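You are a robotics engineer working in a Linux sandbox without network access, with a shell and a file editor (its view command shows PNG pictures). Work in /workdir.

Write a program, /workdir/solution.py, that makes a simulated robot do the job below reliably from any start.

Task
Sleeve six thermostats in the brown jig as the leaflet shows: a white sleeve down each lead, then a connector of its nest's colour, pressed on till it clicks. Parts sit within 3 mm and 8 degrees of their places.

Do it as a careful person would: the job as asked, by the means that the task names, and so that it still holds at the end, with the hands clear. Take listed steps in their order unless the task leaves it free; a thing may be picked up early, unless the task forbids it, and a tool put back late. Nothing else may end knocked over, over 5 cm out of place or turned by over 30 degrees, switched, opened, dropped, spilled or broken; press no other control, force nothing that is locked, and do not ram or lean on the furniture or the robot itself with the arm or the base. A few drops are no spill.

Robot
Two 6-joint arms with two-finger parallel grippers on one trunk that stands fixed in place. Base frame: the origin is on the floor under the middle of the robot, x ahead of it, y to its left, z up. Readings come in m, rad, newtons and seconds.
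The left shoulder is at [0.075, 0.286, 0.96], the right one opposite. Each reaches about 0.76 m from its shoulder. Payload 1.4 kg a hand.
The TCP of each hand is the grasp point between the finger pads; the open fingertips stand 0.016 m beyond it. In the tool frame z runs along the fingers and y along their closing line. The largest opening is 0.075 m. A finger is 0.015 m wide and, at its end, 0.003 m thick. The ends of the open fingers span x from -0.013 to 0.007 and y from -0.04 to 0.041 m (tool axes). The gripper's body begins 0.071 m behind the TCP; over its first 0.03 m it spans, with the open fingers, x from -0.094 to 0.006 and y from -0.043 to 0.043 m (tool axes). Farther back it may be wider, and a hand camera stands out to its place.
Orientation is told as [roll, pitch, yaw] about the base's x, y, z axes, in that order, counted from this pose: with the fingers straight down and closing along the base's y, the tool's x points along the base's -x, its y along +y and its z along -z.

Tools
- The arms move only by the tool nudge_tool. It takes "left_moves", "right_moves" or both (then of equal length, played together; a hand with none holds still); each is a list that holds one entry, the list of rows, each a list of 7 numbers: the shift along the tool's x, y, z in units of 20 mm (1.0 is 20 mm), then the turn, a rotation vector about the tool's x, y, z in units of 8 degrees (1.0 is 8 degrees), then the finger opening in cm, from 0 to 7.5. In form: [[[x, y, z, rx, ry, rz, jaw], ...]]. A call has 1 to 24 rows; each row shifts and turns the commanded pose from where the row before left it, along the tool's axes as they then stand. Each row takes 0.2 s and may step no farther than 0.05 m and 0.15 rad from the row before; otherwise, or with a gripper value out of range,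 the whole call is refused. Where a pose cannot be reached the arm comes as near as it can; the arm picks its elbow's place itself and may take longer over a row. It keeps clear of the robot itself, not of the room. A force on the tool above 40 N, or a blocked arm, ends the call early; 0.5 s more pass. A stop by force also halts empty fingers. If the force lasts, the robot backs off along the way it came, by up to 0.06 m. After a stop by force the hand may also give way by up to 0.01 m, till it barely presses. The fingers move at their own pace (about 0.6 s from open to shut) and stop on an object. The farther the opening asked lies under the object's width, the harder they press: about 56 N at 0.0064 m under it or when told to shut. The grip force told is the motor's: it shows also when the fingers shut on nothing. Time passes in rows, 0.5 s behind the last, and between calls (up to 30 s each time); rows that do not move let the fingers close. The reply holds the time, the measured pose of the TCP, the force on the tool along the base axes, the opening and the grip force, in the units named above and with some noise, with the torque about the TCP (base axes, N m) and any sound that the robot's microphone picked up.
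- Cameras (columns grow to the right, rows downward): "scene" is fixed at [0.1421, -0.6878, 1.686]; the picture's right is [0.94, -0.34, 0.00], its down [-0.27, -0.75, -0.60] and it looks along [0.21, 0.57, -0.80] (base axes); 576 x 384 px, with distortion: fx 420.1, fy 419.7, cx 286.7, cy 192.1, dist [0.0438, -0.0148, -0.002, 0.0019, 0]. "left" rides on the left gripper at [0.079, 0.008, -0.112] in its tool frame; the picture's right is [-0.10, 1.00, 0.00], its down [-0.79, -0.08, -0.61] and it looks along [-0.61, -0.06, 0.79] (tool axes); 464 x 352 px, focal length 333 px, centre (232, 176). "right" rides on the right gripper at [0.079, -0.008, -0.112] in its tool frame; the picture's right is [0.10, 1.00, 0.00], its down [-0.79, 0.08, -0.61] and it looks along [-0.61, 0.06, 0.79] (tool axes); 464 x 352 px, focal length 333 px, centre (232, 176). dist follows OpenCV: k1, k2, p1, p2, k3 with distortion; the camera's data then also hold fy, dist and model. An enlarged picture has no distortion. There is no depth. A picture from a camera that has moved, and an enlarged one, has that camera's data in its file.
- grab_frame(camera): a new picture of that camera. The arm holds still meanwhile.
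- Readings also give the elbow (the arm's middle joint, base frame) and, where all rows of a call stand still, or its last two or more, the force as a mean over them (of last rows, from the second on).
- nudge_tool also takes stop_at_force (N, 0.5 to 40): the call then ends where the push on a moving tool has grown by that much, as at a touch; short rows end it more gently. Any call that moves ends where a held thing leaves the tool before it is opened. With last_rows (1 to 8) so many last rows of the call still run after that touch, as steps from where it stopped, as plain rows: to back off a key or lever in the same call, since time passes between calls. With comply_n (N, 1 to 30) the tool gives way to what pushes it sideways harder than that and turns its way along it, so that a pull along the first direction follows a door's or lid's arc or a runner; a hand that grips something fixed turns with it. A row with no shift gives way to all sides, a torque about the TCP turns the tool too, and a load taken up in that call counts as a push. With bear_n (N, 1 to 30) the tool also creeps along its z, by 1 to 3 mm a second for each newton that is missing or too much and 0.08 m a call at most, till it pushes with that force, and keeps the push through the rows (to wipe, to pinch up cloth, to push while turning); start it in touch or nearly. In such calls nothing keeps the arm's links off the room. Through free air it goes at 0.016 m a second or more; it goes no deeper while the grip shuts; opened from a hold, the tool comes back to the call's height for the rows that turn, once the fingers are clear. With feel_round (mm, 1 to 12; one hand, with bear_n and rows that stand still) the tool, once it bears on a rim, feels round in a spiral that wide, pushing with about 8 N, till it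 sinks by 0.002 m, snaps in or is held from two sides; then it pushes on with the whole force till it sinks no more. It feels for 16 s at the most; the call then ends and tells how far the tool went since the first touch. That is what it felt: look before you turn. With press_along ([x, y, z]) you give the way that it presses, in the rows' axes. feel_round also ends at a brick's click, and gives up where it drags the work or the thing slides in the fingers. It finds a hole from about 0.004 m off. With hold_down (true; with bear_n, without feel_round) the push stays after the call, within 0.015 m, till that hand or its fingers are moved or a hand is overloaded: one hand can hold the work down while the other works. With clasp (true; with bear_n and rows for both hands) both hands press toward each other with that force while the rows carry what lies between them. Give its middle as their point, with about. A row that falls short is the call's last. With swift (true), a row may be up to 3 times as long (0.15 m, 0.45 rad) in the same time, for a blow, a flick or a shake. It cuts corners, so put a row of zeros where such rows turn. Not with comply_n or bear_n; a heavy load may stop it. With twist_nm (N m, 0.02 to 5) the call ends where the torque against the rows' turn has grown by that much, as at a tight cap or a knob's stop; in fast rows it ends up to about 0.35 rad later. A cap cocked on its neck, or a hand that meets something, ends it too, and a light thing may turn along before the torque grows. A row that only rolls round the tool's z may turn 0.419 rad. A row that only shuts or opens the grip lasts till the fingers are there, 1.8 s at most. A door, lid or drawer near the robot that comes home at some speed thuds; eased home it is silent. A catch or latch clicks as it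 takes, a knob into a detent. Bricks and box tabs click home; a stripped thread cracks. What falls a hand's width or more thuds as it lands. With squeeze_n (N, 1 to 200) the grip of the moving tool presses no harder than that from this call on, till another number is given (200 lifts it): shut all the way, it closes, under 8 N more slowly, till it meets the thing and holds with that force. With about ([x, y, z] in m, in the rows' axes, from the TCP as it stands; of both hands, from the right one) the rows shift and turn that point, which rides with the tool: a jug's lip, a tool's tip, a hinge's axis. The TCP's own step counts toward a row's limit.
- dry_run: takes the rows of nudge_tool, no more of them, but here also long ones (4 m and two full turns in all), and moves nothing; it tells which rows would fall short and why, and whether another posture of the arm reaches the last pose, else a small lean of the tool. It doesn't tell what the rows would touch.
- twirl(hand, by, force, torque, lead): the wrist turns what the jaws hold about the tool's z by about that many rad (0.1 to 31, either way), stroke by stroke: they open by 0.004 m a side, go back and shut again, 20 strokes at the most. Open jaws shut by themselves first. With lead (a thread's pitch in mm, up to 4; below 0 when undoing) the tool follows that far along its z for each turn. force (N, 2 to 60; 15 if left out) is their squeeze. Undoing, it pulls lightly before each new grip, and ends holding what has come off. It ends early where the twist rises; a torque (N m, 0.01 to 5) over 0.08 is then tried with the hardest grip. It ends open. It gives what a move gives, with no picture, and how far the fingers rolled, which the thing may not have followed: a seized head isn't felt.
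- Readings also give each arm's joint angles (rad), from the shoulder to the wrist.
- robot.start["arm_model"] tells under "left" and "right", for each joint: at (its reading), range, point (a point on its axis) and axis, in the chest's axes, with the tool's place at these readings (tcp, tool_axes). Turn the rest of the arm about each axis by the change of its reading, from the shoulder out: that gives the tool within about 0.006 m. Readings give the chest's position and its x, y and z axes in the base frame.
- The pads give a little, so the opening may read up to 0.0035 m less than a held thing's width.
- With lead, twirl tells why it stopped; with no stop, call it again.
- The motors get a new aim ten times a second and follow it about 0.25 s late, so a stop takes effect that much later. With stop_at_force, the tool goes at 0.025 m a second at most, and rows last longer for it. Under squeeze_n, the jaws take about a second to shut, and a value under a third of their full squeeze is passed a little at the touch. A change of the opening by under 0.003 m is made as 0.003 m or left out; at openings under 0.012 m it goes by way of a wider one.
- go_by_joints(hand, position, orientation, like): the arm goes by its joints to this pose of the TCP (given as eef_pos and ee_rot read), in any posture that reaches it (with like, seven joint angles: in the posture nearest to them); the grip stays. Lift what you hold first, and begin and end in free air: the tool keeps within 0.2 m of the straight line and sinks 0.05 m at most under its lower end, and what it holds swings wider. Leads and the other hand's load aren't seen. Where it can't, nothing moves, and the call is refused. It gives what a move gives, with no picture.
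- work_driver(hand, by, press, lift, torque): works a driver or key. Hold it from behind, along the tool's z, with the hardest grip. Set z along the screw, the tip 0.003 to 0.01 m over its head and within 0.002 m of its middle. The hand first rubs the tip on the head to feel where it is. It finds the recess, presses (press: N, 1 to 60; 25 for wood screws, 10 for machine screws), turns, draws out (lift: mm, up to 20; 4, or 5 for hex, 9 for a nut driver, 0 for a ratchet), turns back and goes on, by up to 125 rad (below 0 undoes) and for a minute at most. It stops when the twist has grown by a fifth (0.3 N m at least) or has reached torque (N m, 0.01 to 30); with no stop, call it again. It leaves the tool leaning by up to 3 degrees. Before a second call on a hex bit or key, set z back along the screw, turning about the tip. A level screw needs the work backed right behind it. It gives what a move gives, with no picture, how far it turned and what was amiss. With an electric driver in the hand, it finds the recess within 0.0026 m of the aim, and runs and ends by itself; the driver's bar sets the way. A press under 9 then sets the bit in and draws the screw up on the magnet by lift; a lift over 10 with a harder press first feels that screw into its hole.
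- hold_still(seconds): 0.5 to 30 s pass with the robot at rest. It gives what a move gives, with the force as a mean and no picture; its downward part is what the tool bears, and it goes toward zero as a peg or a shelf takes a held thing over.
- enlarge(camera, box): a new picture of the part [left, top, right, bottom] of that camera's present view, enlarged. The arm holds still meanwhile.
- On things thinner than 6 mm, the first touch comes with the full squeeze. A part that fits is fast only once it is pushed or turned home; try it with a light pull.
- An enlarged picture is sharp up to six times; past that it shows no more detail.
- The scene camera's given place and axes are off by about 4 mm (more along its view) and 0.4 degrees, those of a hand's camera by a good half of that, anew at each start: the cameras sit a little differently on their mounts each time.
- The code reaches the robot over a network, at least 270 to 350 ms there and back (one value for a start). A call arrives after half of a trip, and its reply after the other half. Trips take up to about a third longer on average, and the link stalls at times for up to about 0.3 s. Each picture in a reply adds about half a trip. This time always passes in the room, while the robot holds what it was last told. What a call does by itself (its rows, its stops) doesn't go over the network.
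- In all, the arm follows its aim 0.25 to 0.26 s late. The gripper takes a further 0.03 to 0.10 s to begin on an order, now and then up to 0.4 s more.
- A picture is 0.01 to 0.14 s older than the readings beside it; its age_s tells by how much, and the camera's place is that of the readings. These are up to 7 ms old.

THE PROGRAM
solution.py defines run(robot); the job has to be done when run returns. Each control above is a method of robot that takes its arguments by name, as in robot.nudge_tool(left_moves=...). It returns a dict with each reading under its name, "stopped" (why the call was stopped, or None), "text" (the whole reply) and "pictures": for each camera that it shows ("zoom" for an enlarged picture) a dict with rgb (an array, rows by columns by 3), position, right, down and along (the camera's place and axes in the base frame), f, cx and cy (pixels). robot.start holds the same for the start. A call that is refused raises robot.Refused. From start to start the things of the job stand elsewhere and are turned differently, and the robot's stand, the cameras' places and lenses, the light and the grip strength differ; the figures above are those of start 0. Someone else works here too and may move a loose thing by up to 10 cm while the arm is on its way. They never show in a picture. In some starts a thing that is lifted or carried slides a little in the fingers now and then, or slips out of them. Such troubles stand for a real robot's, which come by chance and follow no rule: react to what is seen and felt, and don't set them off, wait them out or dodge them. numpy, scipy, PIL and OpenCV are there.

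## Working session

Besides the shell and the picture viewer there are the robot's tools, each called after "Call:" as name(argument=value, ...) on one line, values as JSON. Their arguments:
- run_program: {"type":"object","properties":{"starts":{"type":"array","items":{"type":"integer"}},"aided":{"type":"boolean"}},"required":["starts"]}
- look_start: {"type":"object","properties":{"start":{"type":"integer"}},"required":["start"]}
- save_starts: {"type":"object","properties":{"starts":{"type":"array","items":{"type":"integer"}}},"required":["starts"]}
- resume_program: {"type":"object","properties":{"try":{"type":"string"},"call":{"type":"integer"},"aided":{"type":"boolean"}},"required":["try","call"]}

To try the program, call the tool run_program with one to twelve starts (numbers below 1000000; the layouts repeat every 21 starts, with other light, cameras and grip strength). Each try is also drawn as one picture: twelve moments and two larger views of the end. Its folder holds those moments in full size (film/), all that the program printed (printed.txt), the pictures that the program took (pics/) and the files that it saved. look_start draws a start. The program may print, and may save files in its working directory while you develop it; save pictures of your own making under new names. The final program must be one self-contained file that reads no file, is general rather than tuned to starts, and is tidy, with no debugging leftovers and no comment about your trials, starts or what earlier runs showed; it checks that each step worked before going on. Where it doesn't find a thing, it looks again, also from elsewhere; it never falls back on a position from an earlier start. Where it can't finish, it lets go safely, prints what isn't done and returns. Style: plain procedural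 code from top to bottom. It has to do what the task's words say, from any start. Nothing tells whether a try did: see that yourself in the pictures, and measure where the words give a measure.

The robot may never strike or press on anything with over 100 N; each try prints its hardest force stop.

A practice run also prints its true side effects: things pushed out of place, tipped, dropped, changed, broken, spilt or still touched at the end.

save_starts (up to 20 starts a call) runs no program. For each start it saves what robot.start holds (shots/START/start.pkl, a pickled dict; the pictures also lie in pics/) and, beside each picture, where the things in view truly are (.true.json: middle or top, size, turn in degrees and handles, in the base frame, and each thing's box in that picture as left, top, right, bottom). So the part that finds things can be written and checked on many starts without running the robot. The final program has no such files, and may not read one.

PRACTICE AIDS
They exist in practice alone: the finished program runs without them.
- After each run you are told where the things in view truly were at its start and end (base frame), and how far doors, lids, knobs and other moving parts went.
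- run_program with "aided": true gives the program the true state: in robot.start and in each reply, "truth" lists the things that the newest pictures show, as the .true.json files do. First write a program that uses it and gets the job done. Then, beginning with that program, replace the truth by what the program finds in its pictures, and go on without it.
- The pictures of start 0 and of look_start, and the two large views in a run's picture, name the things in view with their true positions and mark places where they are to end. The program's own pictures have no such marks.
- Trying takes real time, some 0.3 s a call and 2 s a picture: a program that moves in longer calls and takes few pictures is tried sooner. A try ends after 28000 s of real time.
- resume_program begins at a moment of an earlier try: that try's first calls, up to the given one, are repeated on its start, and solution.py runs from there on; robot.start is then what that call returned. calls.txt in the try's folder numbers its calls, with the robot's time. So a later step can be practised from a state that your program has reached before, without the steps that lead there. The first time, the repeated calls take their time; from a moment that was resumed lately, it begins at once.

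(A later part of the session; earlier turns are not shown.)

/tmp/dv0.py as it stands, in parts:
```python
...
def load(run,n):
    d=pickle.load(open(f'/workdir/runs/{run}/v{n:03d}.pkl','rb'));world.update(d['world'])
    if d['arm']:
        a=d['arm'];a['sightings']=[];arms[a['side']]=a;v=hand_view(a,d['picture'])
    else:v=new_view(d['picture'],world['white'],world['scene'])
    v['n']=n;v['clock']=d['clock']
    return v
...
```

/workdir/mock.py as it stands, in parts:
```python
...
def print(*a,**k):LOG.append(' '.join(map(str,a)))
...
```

Call:
run_program(starts=[10500,10503,10506,10508,10510,10511,10513,10515,10520,10502,10512,10507])

```text
start 10500: the program ran to its end; ended at 2383 s after 1450 calls; force stops 0; side effects: none; picture: runs/056_start10500/film.png
truly, at the start (base frame, m): stiff-lead thermostat middle [0.552, -0.102, 0.787], turned 48.0 degrees; short sleeve middle [0.537, -0.213, 0.777], turned -90.0 degrees; stiff-lead thermostat middle [0.636, 0.177, 0.787], turned -151.0 degrees; short sleeve middle [0.537, -0.255, 0.777], turned -90.0 degrees; stiff-lead thermostat middle [0.387, -0.083, 0.787], turned -96.0 degrees; short sleeve middle [0.537, -0.297, 0.777], turned -90.0 degrees; stiff-lead thermostat middle [0.323, 0.098, 0.787], turned -108.0 degrees; short sleeve middle [0.581, -0.213, 0.777], turned -90.0 degrees; stiff-lead thermostat middle [0.283, 0.157, 0.787], turned 101.0 degrees; short sleeve middle [0.581, -0.255, 0.777], turned -90.0 degrees; stiff-lead thermostat middle [0.387, 0.212, 0.787], turned 1.0 degrees; short sleeve middle [0.581, -0.297, 0.777], turned -90.0 degrees; red connector middle [0.636, -0.335, 0.745], turned 13.0 degrees; blue connector middle [0.629, -0.056, 0.745],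 turned 39.0 degrees; yellow connector middle [0.362, 0.027, 0.745], turned 59.0 degrees; blue connector middle [0.556, -0.349, 0.745], turned -8.0 degrees
truly, at the end (base frame, m): stiff-lead thermostat middle [0.485, -0.024, 0.796], turned -90.0 degrees; short sleeve middle [0.485, 0.12, 0.791], turned -88.0 degrees; stiff-lead thermostat middle [0.486, -0.071, 0.796], turned -90.0 degrees; short sleeve middle [0.485, 0.024, 0.791], turned -67.0 degrees; stiff-lead thermostat middle [0.484, 0.12, 0.796], turned -90.0 degrees; short sleeve middle [0.485, -0.072, 0.791], turned -68.0 degrees; stiff-lead thermostat middle [0.485, 0.023, 0.796], turned -90.0 degrees; short sleeve middle [0.485, 0.072, 0.791], turned -101.0 degrees; stiff-lead thermostat middle [0.485, -0.119, 0.796], turned -90.0 degrees; short sleeve middle [0.485, -0.024, 0.791], turned -66.0 degrees; stiff-lead thermostat middle [0.485, 0.072, 0.796], turned -90.0 degrees; short sleeve middle [0.485, -0.119, 0.791], turned -90.0 degrees; red connector middle [0.484, 0.12, 0.845], turned 97.0 degrees; blue connector middle [0.485, -0.024, 0.845], turned 157.0 degrees; yellow connector middle [0.485, 0.024, 0.845], turned -172.0 degrees; blue connector middle [0.485, 0.072, 0.845], turned 157.0 degrees
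All six thermostats are sleeved and have their connectors.

start 10503: the program ran to its end; ended at 2484 s after 1448 calls; force stops 0; side effects: none; picture: runs/056_start10503/film.png
truly, at the start (base frame, m): stiff-lead thermostat middle [0.55, 0.295, 0.787], turned 150.0 degrees; short sleeve middle [0.537, -0.113, 0.777], turned -90.0 degrees; stiff-lead thermostat middle [0.375, 0.14, 0.787], turned -159.0 degrees; stiff-lead thermostat middle [0.561, 0.237, 0.787], turned 31.0 degrees; short sleeve middle [0.537, -0.197, 0.777], turned -90.0 degrees; stiff-lead thermostat middle [0.405, 0.194, 0.787], turned -95.0 degrees; short sleeve middle [0.581, -0.113, 0.777], turned -90.0 degrees; stiff-lead thermostat middle [0.413, 0.02, 0.787], turned -118.0 degrees; short sleeve middle [0.581, -0.155, 0.777], turned -90.0 degrees; stiff-lead thermostat middle [0.448, 0.414, 0.787], turned 118.0 degrees; short sleeve middle [0.581, -0.197, 0.777], turned -90.0 degrees; red connector middle [0.362, 0.094, 0.745], turned 142.0 degrees; blue connector middle [0.586, 0.06, 0.745], turned -37.0 degrees; yellow connector middle [0.632, 0.036, 0.745], turned 108.0 degrees; blue connector middle [0.635, -0.135, 0.745], turned 176.0 degrees; red connector middle [0.383, -0.247, 0.745], turned -37.0 degrees
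truly, at the end (base frame, m): stiff-lead thermostat middle [0.486, 0.221, 0.796], turned -90.0 degrees; short sleeve middle [0.485, 0.22, 0.791], turned -95.0 degrees; stiff-lead thermostat middle [0.485, -0.02, 0.796], turned -90.0 degrees; short sleeve middle [0.485, -0.02, 0.791], turned -43.0 degrees; stiff-lead thermostat middle [0.486, 0.027, 0.796], turned -90.0 degrees; short sleeve middle [0.485, 0.076, 0.791], turned -153.0 degrees; stiff-lead thermostat middle [0.485, 0.124, 0.796], turned -90.0 degrees; short sleeve middle [0.484, 0.172, 0.791], turned -73.0 degrees; stiff-lead thermostat middle [0.485, 0.172, 0.796], turned -90.0 degrees; short sleeve middle [0.485, 0.123, 0.791], turned -86.0 degrees; stiff-lead thermostat middle [0.485, 0.076, 0.796], turned -90.0 degrees; short sleeve middle [0.485, 0.028, 0.791], turned -56.0 degrees; red connector middle [0.485, 0.027, 0.845], turned 169.0 degrees; blue connector middle [0.485, 0.076, 0.845], turned -122.0 degrees; yellow connector middle [0.485, -0.02, 0.845], turned -170.0 degrees; blue connector middle [0.485, 0.172, 0.845], turned -63.0 degrees
A step failed: a thermostat does not show where it should
A step failed: the connector is not between the fingers
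A step failed: a connector is no longer where it was
All six thermostats are sleeved and have their connectors.

start 10506: the program ran to its end; ended at 2426 s after 1428 calls; force stops 1, the hardest at 40 N; side effects: none; picture: runs/056_start10506/film.png
truly, at the start (base frame, m): stiff-lead thermostat middle [0.722, -0.36, 0.787], turned -72.0 degrees; short sleeve middle [0.229, -0.601, 0.777], turned -135.0 degrees; stiff-lead thermostat middle [0.48, -0.465, 0.787], turned -39.0 degrees; short sleeve middle [0.199, -0.631, 0.777], turned -135.0 degrees; stiff-lead thermostat middle [0.461, -0.006, 0.787], turned -2.0 degrees; short sleeve middle [0.17, -0.66, 0.777], turned -135.0 degrees; stiff-lead thermostat middle [0.277, -0.161, 0.787], turned 94.0 degrees; short sleeve middle [0.26, -0.632, 0.777], turned -135.0 degrees; stiff-lead thermostat middle [0.356, -0.482, 0.787], turned 49.0 degrees; short sleeve middle [0.231, -0.662, 0.777], turned -135.0 degrees; stiff-lead thermostat middle [0.659, -0.355, 0.787], turned 50.0 degrees; short sleeve middle [0.201, -0.692, 0.777], turned -135.0 degrees; red connector middle [0.206, -0.394, 0.745], turned -166.0 degrees; blue connector middle [0.283, -0.599, 0.744], turned 59.0 degrees; yellow connector middle [0.224, -0.743, 0.745], turned -46.0 degrees; blue connector middle [0.079, -0.554, 0.745], turned -60.0 degrees
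truly, at the end (base frame, m): stiff-lead thermostat middle [0.326, -0.43, 0.796], turned -135.0 degrees; short sleeve middle [0.428, -0.328, 0.791], turned -100.0 degrees; stiff-lead thermostat middle [0.36, -0.398, 0.796], turned -135.0 degrees; short sleeve middle [0.36, -0.398, 0.791], turned -145.0 degrees; stiff-lead thermostat middle [0.394, -0.363, 0.796], turned -135.0 degrees; short sleeve middle [0.292, -0.464, 0.791], turned -169.0 degrees; stiff-lead thermostat middle [0.258, -0.499, 0.796], turned -134.0 degrees; short sleeve middle [0.394, -0.362, 0.791], turned -145.0 degrees; stiff-lead thermostat middle [0.428, -0.328, 0.796], turned -135.0 degrees; short sleeve middle [0.327, -0.43, 0.791], turned -161.0 degrees; stiff-lead thermostat middle [0.291, -0.464, 0.796], turned -135.0 degrees; short sleeve middle [0.258, -0.499, 0.791], turned -130.0 degrees; red connector middle [0.291, -0.465, 0.845], turned -167.0 degrees; blue connector middle [0.394, -0.363, 0.845], turned -37.0 degrees; yellow connector middle [0.36, -0.397, 0.845], turned 107.0 degrees; blue connector middle [0.326, -0.43, 0.845], turned 93.0 degrees
A step failed: a connector is no longer where it was
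All six thermostats are sleeved and have their connectors.

start 10508: the program ran to its end; ended at 2364 s after 1439 calls; force stops 0; side effects: none; picture: runs/056_start10508/film.png
truly, at the start (base frame, m): stiff-lead thermostat middle [0.398, -0.087, 0.787], turned -73.0 degrees; short sleeve middle [0.37, -0.389, 0.777], turned -135.0 degrees; stiff-lead thermostat middle [0.711, -0.039, 0.787], turned -40.0 degrees; short sleeve middle [0.341, -0.419, 0.777], turned -135.0 degrees; stiff-lead thermostat middle [0.732, 0.037, 0.787], turned -150.0 degrees; short sleeve middle [0.311, -0.448, 0.777], turned -135.0 degrees; stiff-lead thermostat middle [0.495, -0.293, 0.787], turned 16.0 degrees; short sleeve middle [0.402, -0.42, 0.777], turned -135.0 degrees; stiff-lead thermostat middle [0.488, 0.05, 0.787], turned 66.0 degrees; short sleeve middle [0.372, -0.45, 0.777], turned -135.0 degrees; stiff-lead thermostat middle [0.664, -0.099, 0.787], turned 120.0 degrees; short sleeve middle [0.342, -0.479, 0.777], turned -135.0 degrees; red connector middle [0.517, -0.141, 0.759], turned -54.0 degrees; blue connector middle [0.329, -0.283, 0.745], turned 110.0 degrees; yellow connector middle [0.415, -0.353, 0.745], turned -143.0 degrees; blue connector middle [0.412, -0.468, 0.745], turned 54.0 degrees
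truly, at the end (base frame, m): stiff-lead thermostat middle [0.467, -0.219, 0.796], turned -135.0 degrees; short sleeve middle [0.569, -0.116, 0.791], turned -100.0 degrees; stiff-lead thermostat middle [0.502, -0.185, 0.796], turned -135.0 degrees; short sleeve middle [0.433, -0.252, 0.791], turned 145.0 degrees; stiff-lead thermostat middle [0.569, -0.116, 0.796], turned -135.0 degrees; short sleeve middle [0.467, -0.219, 0.791], turned -146.0 degrees; stiff-lead thermostat middle [0.399, -0.286, 0.796], turned -135.0 degrees; short sleeve middle [0.536, -0.151, 0.791], turned -84.0 degrees; stiff-lead thermostat middle [0.433, -0.252, 0.796], turned -135.0 degrees; short sleeve middle [0.502, -0.184, 0.791], turned -137.0 degrees; stiff-lead thermostat middle [0.536, -0.151, 0.796], turned -135.0 degrees; short sleeve middle [0.399, -0.287, 0.791], turned -144.0 degrees; red connector middle [0.569, -0.116, 0.845], turned 173.0 degrees; blue connector middle [0.536, -0.151, 0.845], turned 155.0 degrees; yellow connector middle [0.501, -0.184, 0.845], turned 174.0 degrees; blue connector middle [0.467, -0.219, 0.845], turned 149.0 degrees
A step failed: a connector is no longer where it was
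A step failed: a connector is no longer where it was
All six thermostats are sleeved and have their connectors.

start 10510: the program ran to its end; ended at 2705 s after 1608 calls; force stops 0; side effects: none; picture: runs/056_start10510/film.png
truly, at the start (base frame, m): stiff-lead thermostat middle [0.6, 0.101, 0.787], turned 14.0 degrees; short sleeve middle [0.537, -0.163, 0.777], turned -90.0 degrees; stiff-lead thermostat middle [0.375, 0.089, 0.787], turned 25.0 degrees; short sleeve middle [0.537, -0.205, 0.777], turned -90.0 degrees; stiff-lead thermostat middle [0.638, 0.158, 0.787], turned 66.0 degrees; short sleeve middle [0.537, -0.247, 0.777], turned -90.0 degrees; stiff-lead thermostat middle [0.498, 0.42, 0.787], turned 83.0 degrees; short sleeve middle [0.581, -0.163, 0.777], turned -90.0 degrees; stiff-lead thermostat middle [0.547, 0.161, 0.787], turned 85.0 degrees; short sleeve middle [0.581, -0.205, 0.777], turned -90.0 degrees; stiff-lead thermostat middle [0.54, 0.35, 0.787], turned 155.0 degrees; short sleeve middle [0.581, -0.247, 0.777], turned -90.0 degrees; red connector middle [0.413, -0.034, 0.745], turned -118.0 degrees; blue connector middle [0.369, 0.15, 0.745], turned 59.0 degrees; yellow connector middle [0.432, -0.076, 0.745], turned -24.0 degrees; blue connector middle [0.395, -0.197, 0.745], turned -126.0 degrees
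truly, at the end (base frame, m): stiff-lead thermostat middle [0.485, -0.07, 0.796], turned -90.0 degrees; short sleeve middle [0.485, 0.171, 0.791], turned -98.0 degrees; stiff-lead thermostat middle [0.485, 0.171, 0.796], turned -90.0 degrees; short sleeve middle [0.485, 0.074, 0.791], turned -99.0 degrees; stiff-lead thermostat middle [0.486, 0.075, 0.796], turned -90.0 degrees; short sleeve middle [0.486, -0.023, 0.791], turned -95.0 degrees; stiff-lead thermostat middle [0.486, -0.022, 0.796], turned -90.0 degrees; short sleeve middle [0.485, 0.123, 0.791], turned -95.0 degrees; stiff-lead thermostat middle [0.485, 0.026, 0.796], turned -90.0 degrees; short sleeve middle [0.485, 0.025, 0.791], turned -59.0 degrees; stiff-lead thermostat middle [0.485, 0.123, 0.796], turned -90.0 degrees; short sleeve middle [0.485, -0.07, 0.791], turned -57.0 degrees; red connector middle [0.485, -0.022, 0.845], turned -180.0 degrees; blue connector middle [0.485, 0.123, 0.846], turned -163.0 degrees; yellow connector middle [0.485, 0.075, 0.845], turned 158.0 degrees; blue connector middle [0.485, 0.026, 0.845], turned -155.0 degrees
A step failed: the fingers came down on something over the connector
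A step failed: the connector lies otherwise than was thought
A step failed: the fingers did not close on the connector
All six thermostats are sleeved and have their connectors.

start 10511: the program ran to its end; ended at 2610 s after 1471 calls; force stops 0; side effects: none; picture: runs/056_start10511/film.png
truly, at the start (base frame, m): stiff-lead thermostat middle [0.397, -0.465, 0.787], turned 124.0 degrees; short sleeve middle [0.229, -0.53, 0.777], turned -135.0 degrees; stiff-lead thermostat middle [0.496, -0.154, 0.787], turned -165.0 degrees; short sleeve middle [0.199, -0.56, 0.777], turned -135.0 degrees; stiff-lead thermostat middle [0.417, -0.057, 0.787], turned 78.0 degrees; short sleeve middle [0.17, -0.59, 0.777], turned -135.0 degrees; stiff-lead thermostat middle [0.368, -0.085, 0.787], turned -158.0 degrees; short sleeve middle [0.26, -0.561, 0.777], turned -135.0 degrees; stiff-lead thermostat middle [0.307, -0.177, 0.787], turned 161.0 degrees; short sleeve middle [0.23, -0.591, 0.777], turned -135.0 degrees; stiff-lead thermostat middle [0.41, -0.147, 0.787], turned -100.0 degrees; short sleeve middle [0.201, -0.621, 0.777], turned -135.0 degrees; red connector middle [0.356, -0.574, 0.745], turned 93.0 degrees; blue connector middle [0.359, -0.226, 0.745], turned 129.0 degrees; blue connector middle [0.382, -0.515, 0.745], turned -89.0 degrees; red connector middle [0.029, -0.528, 0.745], turned 100.0 degrees
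truly, at the end (base frame, m): stiff-lead thermostat middle [0.258, -0.427, 0.796], turned -135.0 degrees; short sleeve middle [0.428, -0.258, 0.791], turned -100.0 degrees; stiff-lead thermostat middle [0.326, -0.359, 0.796], turned -135.0 degrees; short sleeve middle [0.359, -0.326, 0.791], turned -166.0 degrees; stiff-lead thermostat middle [0.292, -0.394, 0.796], turned -135.0 degrees; short sleeve middle [0.292, -0.394, 0.791], turned -179.0 degrees; stiff-lead thermostat middle [0.359, -0.326, 0.796], turned -135.0 degrees; short sleeve middle [0.394, -0.292, 0.791], turned -153.0 degrees; stiff-lead thermostat middle [0.428, -0.258, 0.796], turned -135.0 degrees; short sleeve middle [0.326, -0.359, 0.791], turned -154.0 degrees; stiff-lead thermostat middle [0.394, -0.292, 0.796], turned -135.0 degrees; short sleeve middle [0.258, -0.427, 0.791], turned 167.0 degrees; blue connector middle [0.394, -0.292, 0.845], turned 131.0 degrees; red connector middle [0.291, -0.394, 0.845], turned -142.0 degrees; sleeving leaflet middle [0.556, -0.606, 0.873], turned -133.0 degrees
A step failed: the fingers did not close on the connector
A step failed: the fingers did not close on the connector
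A step failed: the fingers did not close on the connector
Not done: nest 6: connector missing

start 10513: the program ran to its end; ended at 2477 s after 1473 calls; force stops 0; side effects: none; picture: runs/056_start10513/film.png
truly, at the start (base frame, m): stiff-lead thermostat middle [0.57, -0.042, 0.787], turned -59.0 degrees; stiff-lead thermostat middle [0.7, 0.176, 0.787], turned 52.0 degrees; short sleeve middle [0.537, -0.355, 0.777], turned -90.0 degrees; stiff-lead thermostat middle [0.33, 0.107, 0.787], turned 26.0 degrees; short sleeve middle [0.537, -0.397, 0.777], turned -90.0 degrees; stiff-lead thermostat middle [0.25, 0.038, 0.787], turned -111.0 degrees; short sleeve middle [0.581, -0.313, 0.777], turned -90.0 degrees; stiff-lead thermostat middle [0.404, 0.062, 0.787], turned -47.0 degrees; short sleeve middle [0.581, -0.355, 0.777], turned -90.0 degrees; stiff-lead thermostat middle [0.496, 0.146, 0.787], turned 107.0 degrees; short sleeve middle [0.581, -0.397, 0.777], turned -90.0 degrees; red connector middle [0.401, -0.287, 0.745], turned -5.0 degrees; blue connector middle [0.678, -0.42, 0.745], turned -29.0 degrees; yellow connector middle [0.526, -0.242, 0.745], turned 77.0 degrees; blue connector middle [0.43, -0.203, 0.745], turned 127.0 degrees; red connector middle [0.565, -0.185, 0.745], turned 111.0 degrees
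truly, at the end (base frame, m): stiff-lead thermostat middle [0.485, -0.076, 0.796], turned -90.0 degrees; short sleeve middle [0.484, 0.02, 0.791], turned -66.0 degrees; stiff-lead thermostat middle [0.485, -0.22, 0.796], turned -90.0 degrees; short sleeve middle [0.485, -0.076, 0.791], turned -71.0 degrees; stiff-lead thermostat middle [0.485, -0.028, 0.796], turned -90.0 degrees; short sleeve middle [0.485, -0.172, 0.791], turned -103.0 degrees; stiff-lead thermostat middle [0.486, -0.123, 0.796], turned -90.0 degrees; short sleeve middle [0.485, -0.028, 0.791], turned -64.0 degrees; stiff-lead thermostat middle [0.485, 0.021, 0.796], turned -90.0 degrees; short sleeve middle [0.485, -0.123, 0.791], turned -90.0 degrees; stiff-lead thermostat middle [0.485, -0.171, 0.796], turned -90.0 degrees; short sleeve middle [0.485, -0.22, 0.791], turned -65.0 degrees; red connector middle [0.485, 0.021, 0.845], turned -175.0 degrees; blue connector middle [0.485, -0.123, 0.845], turned -155.0 degrees; yellow connector middle [0.485, -0.22, 0.845], turned 164.0 degrees; blue connector middle [0.484, -0.028, 0.845], turned 172.0 degrees
A step failed: the thermostat could not be fitted
All six thermostats are sleeved and have their connectors.

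start 10515: the program ran to its end; ended at 2414 s after 1453 calls; force stops 0; side effects: none; picture: runs/056_start10515/film.png
truly, at the start (base frame, m): stiff-lead thermostat middle [0.512, -0.122, 0.787], turned 23.0 degrees; short sleeve middle [0.229, -0.53, 0.777], turned -135.0 degrees; stiff-lead thermostat middle [0.562, -0.297, 0.787], turned -49.0 degrees; short sleeve middle [0.199, -0.56, 0.777], turned -135.0 degrees; stiff-lead thermostat middle [0.449, -0.424, 0.787], turned -83.0 degrees; short sleeve middle [0.17, -0.59, 0.777], turned -135.0 degrees; stiff-lead thermostat middle [0.617, -0.205, 0.787], turned -113.0 degrees; short sleeve middle [0.26, -0.561, 0.777], turned -135.0 degrees; stiff-lead thermostat middle [0.389, 0.007, 0.787], turned -4.0 degrees; short sleeve middle [0.23, -0.591, 0.777], turned -135.0 degrees; stiff-lead thermostat middle [0.648, -0.131, 0.787], turned -88.0 degrees; short sleeve middle [0.201, -0.621, 0.777], turned -135.0 degrees; blue connector middle [0.307, -0.574, 0.745], turned 119.0 degrees; yellow connector middle [0.352, -0.326, 0.756], turned -83.0 degrees; blue connector middle [0.119, -0.644, 0.745], turned 180.0 degrees; red connector middle [0.438, -0.474, 0.745], turned 130.0 degrees
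truly, at the end (base frame, m): stiff-lead thermostat middle [0.326, -0.359, 0.796], turned -135.0 degrees; short sleeve middle [0.428, -0.259, 0.791], turned -159.0 degrees; stiff-lead thermostat middle [0.427, -0.258, 0.796], turned -135.0 degrees; short sleeve middle [0.36, -0.326, 0.791], turned -143.0 degrees; stiff-lead thermostat middle [0.36, -0.326, 0.796], turned -135.0 degrees; short sleeve middle [0.292, -0.393, 0.791], turned 171.0 degrees; stiff-lead thermostat middle [0.258, -0.427, 0.796], turned -135.0 degrees; short sleeve middle [0.394, -0.292, 0.791], turned -153.0 degrees; stiff-lead thermostat middle [0.292, -0.393, 0.796], turned -135.0 degrees; short sleeve middle [0.326, -0.36, 0.791], turned -171.0 degrees; stiff-lead thermostat middle [0.394, -0.292, 0.796], turned -135.0 degrees; short sleeve middle [0.258, -0.427, 0.791], turned 107.0 degrees; red connector middle [0.427, -0.258, 0.845], turned 126.0 degrees; blue connector middle [0.394, -0.292, 0.845], turned 118.0 degrees; yellow connector middle [0.36, -0.326, 0.845], turned 143.0 degrees; blue connector middle [0.326, -0.359, 0.845], turned 122.0 degrees
A step failed: a part slipped out of the right hand
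A step failed: a part slipped out of the right hand
All six thermostats are sleeved and have their connectors.

start 10520: the program ran to its end; ended at 2735 s after 1547 calls; force stops 0; side effects: none; picture: runs/056_start10520/film.png
truly, at the start (base frame, m): stiff-lead thermostat middle [0.503, 0.304, 0.787], turned -178.0 degrees; short sleeve middle [0.537, -0.163, 0.777], turned -90.0 degrees; stiff-lead thermostat middle [0.36, 0.331, 0.787], turned 175.0 degrees; short sleeve middle [0.537, -0.205, 0.777], turned -90.0 degrees; stiff-lead thermostat middle [0.309, 0.06, 0.787], turned -16.0 degrees; short sleeve middle [0.537, -0.247, 0.777], turned -90.0 degrees; stiff-lead thermostat middle [0.6, 0.002, 0.787], turned -10.0 degrees; short sleeve middle [0.581, -0.163, 0.777], turned -90.0 degrees; stiff-lead thermostat middle [0.568, 0.415, 0.787], turned -153.0 degrees; short sleeve middle [0.581, -0.205, 0.777], turned -90.0 degrees; stiff-lead thermostat middle [0.577, 0.295, 0.787], turned -91.0 degrees; short sleeve middle [0.581, -0.247, 0.777], turned -90.0 degrees; red connector middle [0.396, -0.147, 0.745], turned -15.0 degrees; blue connector middle [0.465, 0.045, 0.759], turned 17.0 degrees; yellow connector middle [0.399, 0.017, 0.745], turned 96.0 degrees; blue connector middle [0.492, -0.091, 0.759], turned 163.0 degrees
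truly, at the end (base frame, m): stiff-lead thermostat middle [0.485, 0.169, 0.796], turned -90.0 degrees; stiff-lead thermostat middle [0.485, 0.122, 0.796], turned -90.0 degrees; stiff-lead thermostat middle [0.486, -0.021, 0.796], turned -90.0 degrees; stiff-lead thermostat middle [0.486, 0.027, 0.796], turned -90.0 degrees; short sleeve middle [0.485, -0.07, 0.791], turned -142.0 degrees; stiff-lead thermostat middle [0.486, 0.074, 0.796], turned -90.0 degrees; short sleeve middle [0.485, -0.021, 0.791], turned 163.0 degrees; stiff-lead thermostat middle [0.485, -0.071, 0.796], turned -90.0 degrees; red connector middle [0.485, -0.021, 0.845], turned 156.0 degrees; blue connector middle [0.484, 0.122, 0.845], turned 179.0 degrees; yellow connector middle [0.485, -0.07, 0.845], turned 163.0 degrees; blue connector middle [0.485, 0.027, 0.845], turned 157.0 degrees; yellow connector middle [0.485, 0.074, 0.845], turned 130.0 degrees; ceramic spacer middle [0.455, 0.516, 0.767], turned -90.0 degrees; ceramic spacer middle [0.455, 0.56, 0.767], turned -90.0 degrees; ceramic spacer middle [0.455, 0.604, 0.767], turned -90.0 degrees
A step failed: the fingers did not close on the connector
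A step failed: a connector is no longer where it was
A step failed: the fingers did not close on the connector
All six thermostats are sleeved and have their connectors.

start 10502: the program ran to its end; ended at 2327 s after 1388 calls; force stops 0; side effects: none; picture: runs/056_start10502/film.png
truly, at the start (base frame, m): stiff-lead thermostat middle [0.469, 0.213, 0.787], turned -51.0 degrees; stiff-lead thermostat middle [0.554, 0.103, 0.787], turned 153.0 degrees; short sleeve middle [0.537, -0.255, 0.777], turned -90.0 degrees; stiff-lead thermostat middle [0.558, -0.068, 0.787], turned 0.0 degrees; short sleeve middle [0.537, -0.297, 0.777], turned -90.0 degrees; stiff-lead thermostat middle [0.588, 0.231, 0.787], turned -131.0 degrees; stiff-lead thermostat middle [0.4, 0.379, 0.787], turned 1.0 degrees; stiff-lead thermostat middle [0.357, 0.28, 0.787], turned 65.0 degrees; short sleeve middle [0.581, -0.297, 0.777], turned -90.0 degrees; red connector middle [0.401, -0.012, 0.745], turned 156.0 degrees; blue connector middle [0.457, -0.028, 0.759], turned 146.0 degrees; yellow connector middle [0.425, 0.018, 0.745], turned 133.0 degrees; blue connector middle [0.628, -0.265, 0.745], turned 72.0 degrees; red connector middle [0.519, -0.395, 0.745], turned -171.0 degrees; yellow connector middle [0.377, -0.025, 0.745], turned -61.0 degrees
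truly, at the end (base frame, m): stiff-lead thermostat middle [0.485, 0.025, 0.796], turned -90.0 degrees; stiff-lead thermostat middle [0.486, 0.072, 0.796], turned -90.0 degrees; stiff-lead thermostat middle [0.485, -0.072, 0.796], turned -90.0 degrees; short sleeve middle [0.486, -0.072, 0.791], turned -89.0 degrees; stiff-lead thermostat middle [0.485, -0.023, 0.796], turned -90.0 degrees; stiff-lead thermostat middle [0.484, -0.12, 0.796], turned -90.0 degrees; short sleeve middle [0.486, -0.023, 0.791], turned -90.0 degrees; stiff-lead thermostat middle [0.485, 0.12, 0.796], turned -90.0 degrees; short sleeve middle [0.484, -0.121, 0.791], turned -75.0 degrees; red connector middle [0.485, -0.072, 0.845], turned 164.0 degrees; yellow connector middle [0.485, 0.025, 0.845], turned 172.0 degrees; blue connector middle [0.485, -0.023, 0.845], turned 179.0 degrees; yellow connector middle [0.485, -0.12, 0.845], turned 164.0 degrees; ceramic spacer middle [0.455, 0.466, 0.767], turned -90.0 degrees; ceramic spacer middle [0.455, 0.51, 0.767], turned -90.0 degrees; ceramic spacer middle [0.455, 0.554, 0.767], turned -90.0 degrees
A step failed: a connector does not show where it should
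All six thermostats are sleeved and have their connectors.

start 10512: the program ran to its end; ended at 2452 s after 1500 calls; force stops 0; side effects: none; picture: runs/056_start10512/film.png
truly, at the start (base frame, m): stiff-lead thermostat middle [0.307, 0.108, 0.787], turned -115.0 degrees; short sleeve middle [0.537, -0.163, 0.777], turned -90.0 degrees; stiff-lead thermostat middle [0.408, 0.174, 0.787], turned 16.0 degrees; short sleeve middle [0.537, -0.205, 0.777], turned -90.0 degrees; stiff-lead thermostat middle [0.571, 0.04, 0.787], turned 90.0 degrees; stiff-lead thermostat middle [0.637, 0.113, 0.787], turned 116.0 degrees; short sleeve middle [0.581, -0.163, 0.777], turned -90.0 degrees; stiff-lead thermostat middle [0.654, 0.402, 0.787], turned -85.0 degrees; short sleeve middle [0.581, -0.205, 0.777], turned -90.0 degrees; stiff-lead thermostat middle [0.532, 0.328, 0.787], turned 8.0 degrees; short sleeve middle [0.581, -0.247, 0.777], turned -90.0 degrees; red connector middle [0.58, -0.13, 0.745], turned -127.0 degrees; blue connector middle [0.468, -0.074, 0.758], turned -25.0 degrees; yellow connector middle [0.582, -0.304, 0.745], turned -152.0 degrees; blue connector middle [0.582, -0.051, 0.745], turned 49.0 degrees; red connector middle [0.46, 0.04, 0.759], turned 154.0 degrees
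truly, at the end (base frame, m): stiff-lead thermostat middle [0.485, 0.074, 0.796], turned -90.0 degrees; short sleeve middle [0.485, 0.171, 0.791], turned -116.0 degrees; stiff-lead thermostat middle [0.485, 0.027, 0.796], turned -90.0 degrees; short sleeve middle [0.485, 0.073, 0.791], turned -139.0 degrees; stiff-lead thermostat middle [0.485, 0.171, 0.796], turned -90.0 degrees; short sleeve middle [0.485, -0.021, 0.791], turned -82.0 degrees; stiff-lead thermostat middle [0.485, 0.122, 0.796], turned -90.0 degrees; short sleeve middle [0.485, 0.122, 0.791], turned -80.0 degrees; stiff-lead thermostat middle [0.486, -0.021, 0.796], turned -90.0 degrees; short sleeve middle [0.485, 0.026, 0.791], turned -65.0 degrees; stiff-lead thermostat middle [0.486, -0.07, 0.796], turned -90.0 degrees; short sleeve middle [0.485, -0.07, 0.791], turned -52.0 degrees; red connector middle [0.485, -0.021, 0.845], turned 148.0 degrees; blue connector middle [0.485, 0.027, 0.845], turned -172.0 degrees; yellow connector middle [0.486, -0.07, 0.845], turned -180.0 degrees; blue connector middle [0.485, 0.122, 0.845], turned -59.0 degrees
A step failed: the connector is not between the fingers
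A step failed: a connector is no longer where it was
A step failed: a thermostat is no longer where it was
All six thermostats are sleeved and have their connectors.

start 10507: the program ran to its end; ended at 2212 s after 1362 calls; force stops 0; side effects: none; picture: runs/056_start10507/film.png
truly, at the start (base frame, m): stiff-lead thermostat middle [0.29, -0.164, 0.787], turned 11.0 degrees; short sleeve middle [0.264, -0.495, 0.777], turned -135.0 degrees; stiff-lead thermostat middle [0.537, -0.147, 0.787], turned 94.0 degrees; short sleeve middle [0.235, -0.525, 0.777], turned -135.0 degrees; stiff-lead thermostat middle [0.456, -0.055, 0.787], turned 6.0 degrees; short sleeve middle [0.205, -0.554, 0.777], turned -135.0 degrees; stiff-lead thermostat middle [0.583, -0.272, 0.787], turned 112.0 degrees; short sleeve middle [0.295, -0.526, 0.777], turned -135.0 degrees; stiff-lead thermostat middle [0.64, -0.006, 0.787], turned 114.0 degrees; short sleeve middle [0.266, -0.556, 0.777], turned -135.0 degrees; stiff-lead thermostat middle [0.516, 0.013, 0.787], turned 106.0 degrees; short sleeve middle [0.236, -0.586, 0.777], turned -135.0 degrees; red connector middle [0.434, -0.234, 0.759], turned -176.0 degrees; blue connector middle [0.189, -0.577, 0.745], turned -44.0 degrees; yellow connector middle [0.389, -0.37, 0.745], turned -105.0 degrees; blue connector middle [0.219, -0.298, 0.745], turned 140.0 degrees
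truly, at the end (base frame, m): stiff-lead thermostat middle [0.429, -0.256, 0.796], turned -135.0 degrees; short sleeve middle [0.463, -0.222, 0.791], turned -114.0 degrees; stiff-lead thermostat middle [0.463, -0.223, 0.796], turned -135.0 degrees; short sleeve middle [0.394, -0.29, 0.791], turned -166.0 degrees; stiff-lead thermostat middle [0.328, -0.359, 0.796], turned -135.0 degrees; short sleeve middle [0.328, -0.358, 0.791], turned -174.0 degrees; stiff-lead thermostat middle [0.395, -0.29, 0.796], turned -135.0 degrees; short sleeve middle [0.429, -0.256, 0.791], turned -138.0 degrees; stiff-lead thermostat middle [0.293, -0.392, 0.796], turned -135.0 degrees; short sleeve middle [0.361, -0.325, 0.791], turned -144.0 degrees; stiff-lead thermostat middle [0.362, -0.325, 0.796], turned -135.0 degrees; short sleeve middle [0.294, -0.392, 0.791], turned 178.0 degrees; red connector middle [0.463, -0.223, 0.845], turned 132.0 degrees; blue connector middle [0.362, -0.325, 0.845], turned 110.0 degrees; yellow connector middle [0.395, -0.29, 0.845], turned 143.0 degrees; blue connector middle [0.429, -0.256, 0.845], turned 166.0 degrees
All six thermostats are sleeved and have their connectors.
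```

```bash
cd /workdir && cmp solution.py solution_final056.py && ls runs/056_start10511 && ls runs/056_start10511/pics | wc -l && ls runs/056_start10511/pics | tail -5 && cat runs/056_start10511/printed.txt && head -5 runs/056_start10511/calls.txt | cut -c1-250; grep -n -i "force\b.*stop\|stopped" runs/056_start10506/calls.txt | head -5 | cut -c1-300
```

```text
calls.txt
film
film.png
pics
printed.txt
solution.py
838
995_right.png
996_zoom.json
996_zoom.png
999_zoom.json
999_zoom.png
A step failed: the fingers did not close on the connector
A step failed: the fingers did not close on the connector
A step failed: the fingers did not close on the connector
Not done: nest 6: connector missing
1 3.8 s nudge_tool
2 4.1 s enlarge
3 8.4 s nudge_tool
4 12.9 s nudge_tool
5 13.3 s enlarge
```

View /workdir/runs/056_start10511/film.png

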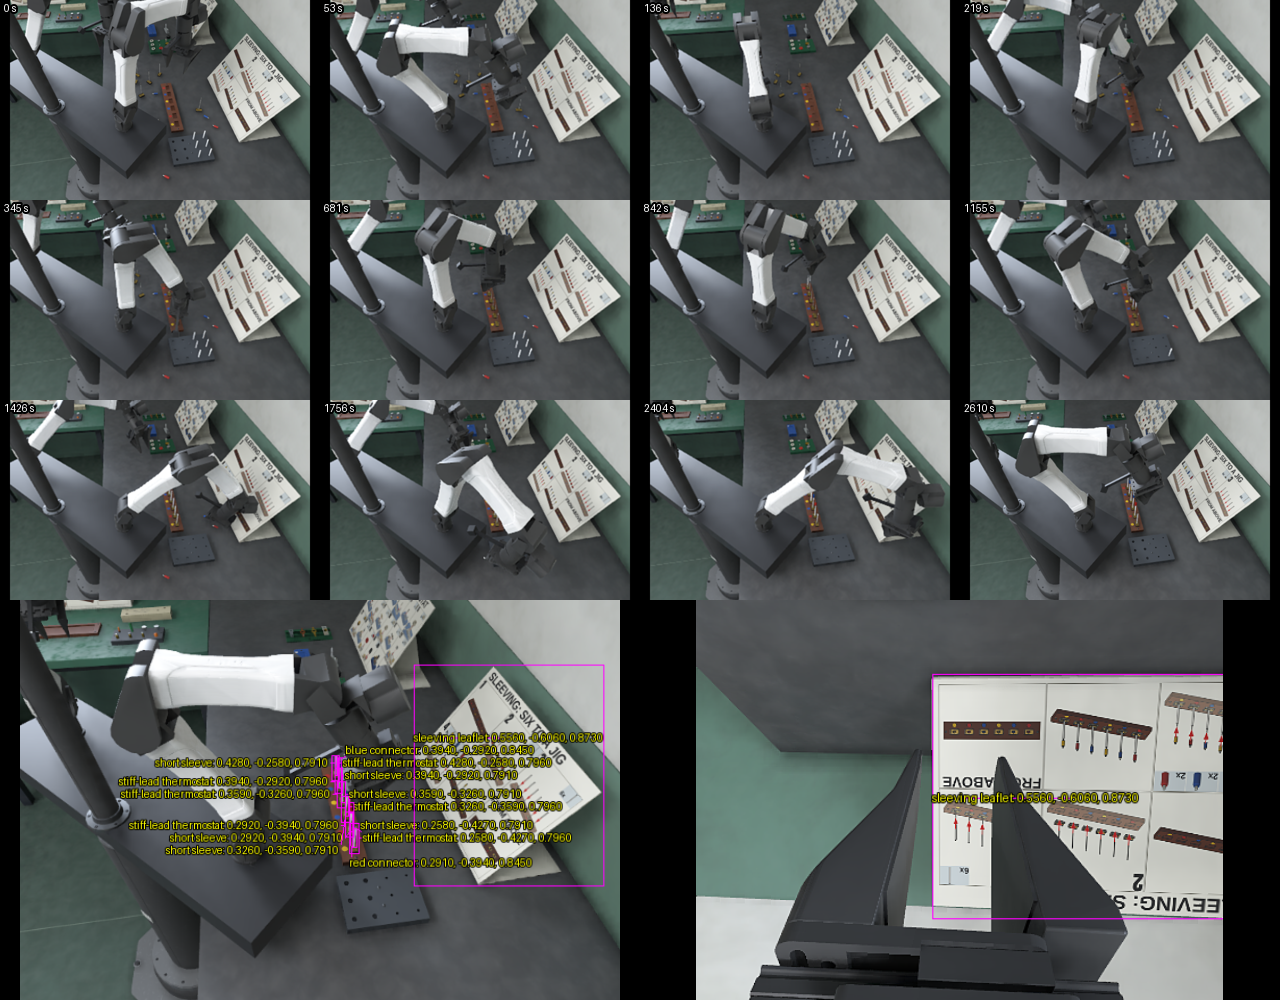

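```bash
cd /workdir && python3 - <<'EOF'
import pickle,numpy as np
L=pickle.load(open('layouts.pkl','rb'))
print(type(L), list(L)[:3] if isinstance(L,dict) else len(L))
x=L[11]
print(type(x))
if isinstance(x,dict):
    for k,v in list(x.items())[:30]: print(k,str(v)[:200])
else:
    for v in x:
        if 'connector' in str(v): print(str(v)[:200])
EOF
ls -d runs/*start* | awk -F'start' '$2%21==11'; grep -E "SEARCH|TROUBLE|examined connector|gone" runs/052_start6311/log.txt | cut -c1-140 | head -40
```

```text
<class 'dict'> [0, 1, 2]
<class 'bytes'>
runs/008_start11
runs/025_start11
runs/030_start11
runs/038_start1019
runs/040_start2027
runs/041_start2027
runs/042_start2027
runs/043_start2027
runs/044_start2027
runs/045_start3014
runs/048_start4211
runs/052_start6311
runs/056_start10511
  77.5 SEARCH connector
 169.5 TROUBLE: no free way for the right arm
 169.5 TROUBLE: no free way for the right arm
 169.5 TROUBLE: no free way for the right arm
 169.5 TROUBLE: the right hand cannot look there
 169.5 TROUBLE: no free way for the right arm
 169.5 TROUBLE: no free way for the right arm
 169.5 TROUBLE: no free way for the right arm
 169.5 TROUBLE: the right hand cannot look there
 169.5 TROUBLE: no free way for the right arm
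 169.5 TROUBLE: no free way for the right arm
 169.5 TROUBLE: no free way for the right arm
 169.5 TROUBLE: the right hand cannot look there
 169.5 TROUBLE: no free way for the right arm
 169.5 TROUBLE: no free way for the right arm
 169.5 TROUBLE: no free way for the right arm
 169.5 TROUBLE: the right hand cannot look there
 203.4 TROUBLE: no free way for the right arm
 231.9 examined connector blue [ 357.04 -237.89  744.5 ] 128.85 0.0 0.94
 238.6 examined connector yellow [ 206.79 -383.52  744.5 ] 25.35 0.0 0.87
 243.2 examined connector yellow [ 206.95 -383.37  744.5 ] 25.66 0.0 0.86
 298.0 examined connector yellow [ 219.74 -363.39  744.5 ] 57.47 0.0 0.95
 305.1 examined connector blue [ 377.18 -522.33  744.5 ] -89.02 -0.0 0.96
 560.6 TROUBLE in fit: the thermostat did not go into its nest
1612.9 examined connector blue [ 357.51 -238.05  744.5 ] 128.9 0.0 0.93
1725.6 examined connector yellow [ 219.51 -363.63  744.5 ] 57.34 0.0 0.97
1823.1 examined connector blue [ 377.   -523.24  744.5 ] -89.07 -0.0 0.95
1913.5 examined connector red [ 351.65 -589.2   744.5 ] 93.21 0.0 0.94
1925.2 examined connector red [ 348.   -584.94  744.5 ] 93.34 0.0 0.96
1994.1 examined connector yellow [ 223.26 -157.67  744.5 ] 61.93 0.0 0.96
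2121.6 examined connector red [  21.41 -541.    744.5 ] 99.36 0.0 0.94
2132.7 examined connector red [  24.34 -539.75  744.5 ] 99.92 0.0 0.93
2192.1 examined connector red [ 330.68 -509.56  744.5 ] -116.1 -0.0 0.95
2312.3 examined connector red [ 396.31 -442.63  744.5 ] -116.51 -0.0 0.96
2445.5 gone connector red [ 357.04 -530.12  750.  ]
2445.5 gone connector red [ 369.   -569.95  744.5 ]
2445.5 gone connector yellow [ 300.5  -582.52  750.  ]
2445.5 gone connector blue [ 432.85 -510.5   744.5 ]
```

```bash
cd /workdir && awk '$4!="nudge_tool"' runs/056_start10511/calls.txt | awk '$2>60 && $2<330 {printf "%s:%s:%s ", $1,$2,substr($4,1,1)}' | fold -w 220; echo; awk '$4!="nudge_tool"' runs/056_start10511/calls.txt | awk '$2>1950 {printf "%s:%s:%s ", $1,$2,substr($4,1,1)}' | fold -w 220; cat runs/056_start10511/pics/995_right.json | head -c 600
```

```text
33:63.4:g 38:77.6:g 39:78.6:e 42:84.5:g 43:85.4:e 45:90.4:g 46:91.3:e 49:99.1:e 52:102.4:e 64:118.5:e 79:147.0:g 80:147.8:e 83:154.0:g 84:154.7:e 88:163.0:g 89:163.9:e 93:173.7:e 99:182.5:e 105:199.8:e 106:200.3:e 119:21
8.6:e 120:219.2:e 124:228.1:g 125:228.8:e 131:244.3:g 132:245.0:e 137:254.5:e 142:262.0:e 148:279.9:e 149:280.4:e 162:298.1:e 163:298.6:e 167:307.6:g 168:308.4:e 172:316.0:g 173:316.6:e 177:328.0:e 
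1160:1968.1:e 1168:1993.5:e 1169:1994.1:e 1174:2000.0:e 1175:2000.6:e 1188:2016.5:e 1189:2017.1:e 1191:2019.8:e 1193:2022.2:e 1195:2024.6:e 1206:2039.7:g 1207:2040.2:e 1213:2058.0:g 1214:2058.7:e 1217:2067.5:g 1218:2068.
1:e 1223:2082.0:e 1238:2104.6:g 1239:2105.3:e 1242:2119.2:e 1243:2119.8:e 1244:2120.3:e 1245:2120.9:e 1246:2121.4:e 1247:2122.0:e 1248:2122.5:e 1250:2127.3:g 1252:2131.0:g 1254:2134.8:g 1256:2138.8:g 1259:2146.7:g 1262:2
153.9:g 1264:2158.7:g 1266:2164.2:g 1270:2170.8:g 1273:2177.4:g 1275:2180.7:g 1279:2190.3:g 1282:2195.1:g 1285:2202.9:g 1288:2212.6:g 1291:2220.4:g 1293:2225.9:g 1297:2234.6:g 1300:2241.2:g 1303:2249.3:g 1305:2256.0:g 13
07:2261.4:g 1309:2264.3:g 1311:2267.7:g 1314:2277.1:e 1315:2277.7:e 1316:2278.2:e 1317:2278.8:e 1318:2279.3:e 1319:2279.9:e 1320:2280.4:e 1322:2285.1:g 1324:2288.8:g 1326:2292.5:g 1328:2296.6:g 1331:2304.4:g 1334:2311.8:
g 1336:2316.6:g 1338:2322.1:g 1342:2328.6:g 1345:2335.3:g 1347:2338.7:g 1350:2346.9:g 1353:2351.5:g 1356:2359.3:g 1359:2368.9:g 1362:2377.0:g 1364:2382.6:g 1368:2391.3:g 1371:2398.0:g 1374:2406.1:g 1376:2412.8:g 1378:241
8.3:g 1380:2421.2:g 1382:2424.6:g 1385:2434.1:e 1386:2434.7:e 1387:2435.2:e 1388:2435.8:e 1389:2436.4:e 1390:2437.0:e 1391:2437.5:e 1393:2442.2:g 1395:2445.9:g 1397:2449.7:g 1399:2453.9:g 1402:2461.6:g 1405:2468.9:g 1407
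:2473.7:g 1409:2479.2:g 1413:2486.0:g 1416:2492.7:g 1418:2496.2:g 1421:2504.4:g 1424:2509.0:g 1427:2516.8:g 1430:2526.4:g 1433:2534.4:g 1435:2540.0:g 1438:2547.3:g 1440:2552.4:g 1443:2560.6:g 1445:2567.2:g 1447:2572.7:g 
1449:2575.6:g 1451:2579.0:g 1453:2583.3:g 1454:2583.9:e 1456:2586.8:g 1457:2587.4:e 1459:2590.5:g 1460:2591.1:e 1462:2594.0:g 1463:2594.6:e 1465:2597.5:g 1466:2598.1:e 1468:2601.3:g 1469:2601.9:e {"position": [0.3623, -0.177, 1.0399], "right": [-0.8376, -0.5463, -0.0046], "down": [-0.4446, 0.6768, 0.5867], "along": [-0.3174, 0.4934, -0.8098], "f": 332.9, "cx": 232.0, "cy": 176.0, "age_s": 0.053}
```

```bash
cd /workdir && python3 - <<'EOF'
from PIL import Image,ImageDraw
import glob
ns=[38,39,42,43,46,49,52,64,79,80,83,84,89,93,99,105,119,125,132,137,142,148,162,168]
W=Image.new('RGB',(6*310,4*235))
for k,n in enumerate(ns):
    f=glob.glob('runs/056_start10511/pics/%03d_*.png'%n)[0]
    im=Image.open(f).convert('RGB').rotate(180).resize((310,235));im=im.point(lambda x:min(255,int(x*1.4)))
    ImageDraw.Draw(im).text((3,3),f.split('/')[-1],fill=(255,255,0));W.paste(im,(k%6*310,k//6*235))
W.save('pics/a.png')
EOF
```

```text
Traceback (most recent call last):
  File "<stdin>", line 6, in <module>
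IndexError: list index out of range
```

View /workdir/pics/a.png

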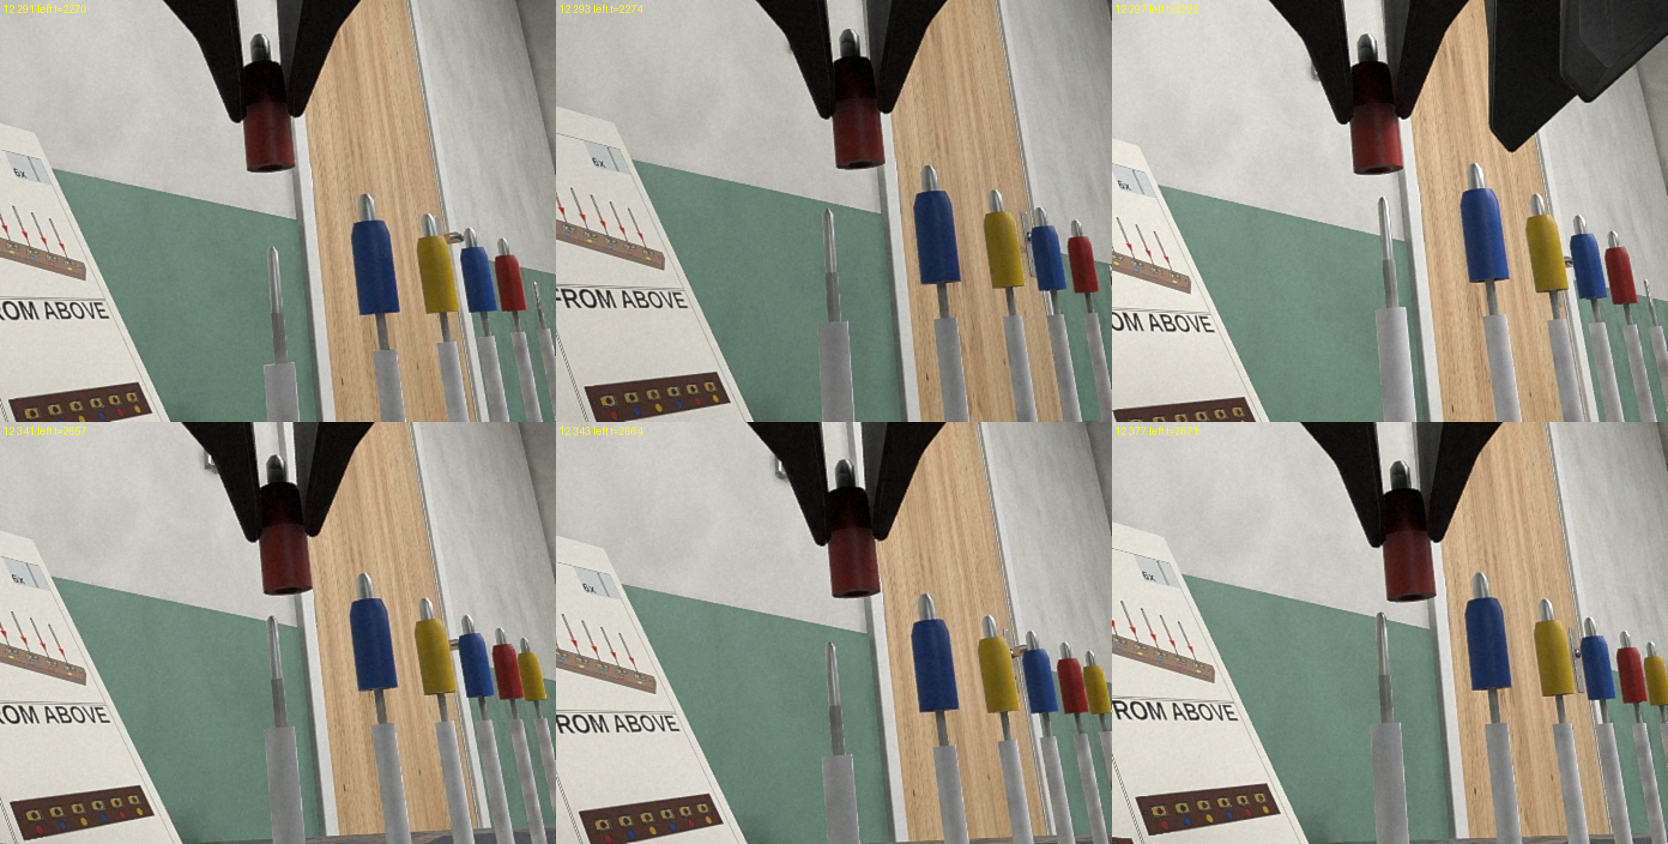

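```bash
cd /workdir && ls runs/056_start10511/pics | grep png | sort -n | head -50 | tr '\n' ' '; cat > mp.py <<'EOF'
# mp.py run cols width n n n   (pictures of a final-build run, by call number)
import sys,glob
from PIL import Image,ImageDraw
run,cols,w=sys.argv[1],int(sys.argv[2]),int(sys.argv[3]);h=w*352//464
F={int(f.split('/')[-1].split('_')[0]):f for f in glob.glob('/workdir/runs/%s/pics/*.png'%run)}
ns=[]
for a in sys.argv[4:]:
    a,b=(a.split('-')+[a])[:2];ns+=[n for n in sorted(F) if int(a)<=n<=int(b)]
W=Image.new('RGB',(cols*w,-(-len(ns)//cols)*h))
for k,n in enumerate(ns):
    im=Image.open(F[n]).convert('RGB');im=(im.rotate(180) if im.width<500 else im).resize((w,h),Image.LANCZOS).point(lambda x:min(255,int(x*1.4)))
    ImageDraw.Draw(im).text((3,3),F[n].split('/')[-1],fill=(255,255,0));W.paste(im,(k%cols*w,k//cols*h))
W.save('/workdir/pics/a.png')
EOF
python3 mp.py 056_start10511 6 310 36-170
```

```text
000_left.png 000_right.png 000_scene.png 002_zoom.png 006_zoom.png 009_zoom.png 010_zoom.png 011_zoom.png 012_zoom.png 013_zoom.png 014_zoom.png 015_zoom.png 016_zoom.png 018_zoom.png 019_zoom.png 020_zoom.png 021_zoom.png 024_right.png 028_right.png 031_right.png 037_left.png 040_left.png 042_left.png 049_right.png 050_zoom.png 054_right.png 055_zoom.png 058_right.png 059_zoom.png 063_zoom.png 067_zoom.png 081_zoom.png 100_right.png 101_zoom.png 104_right.png 105_zoom.png 110_right.png 112_zoom.png 117_zoom.png 123_zoom.png 131_zoom.png 132_zoom.png 146_zoom.png 147_zoom.png 152_right.png 153_zoom.png 160_right.png 161_zoom.png 167_zoom.png 172_zoom.png 
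```

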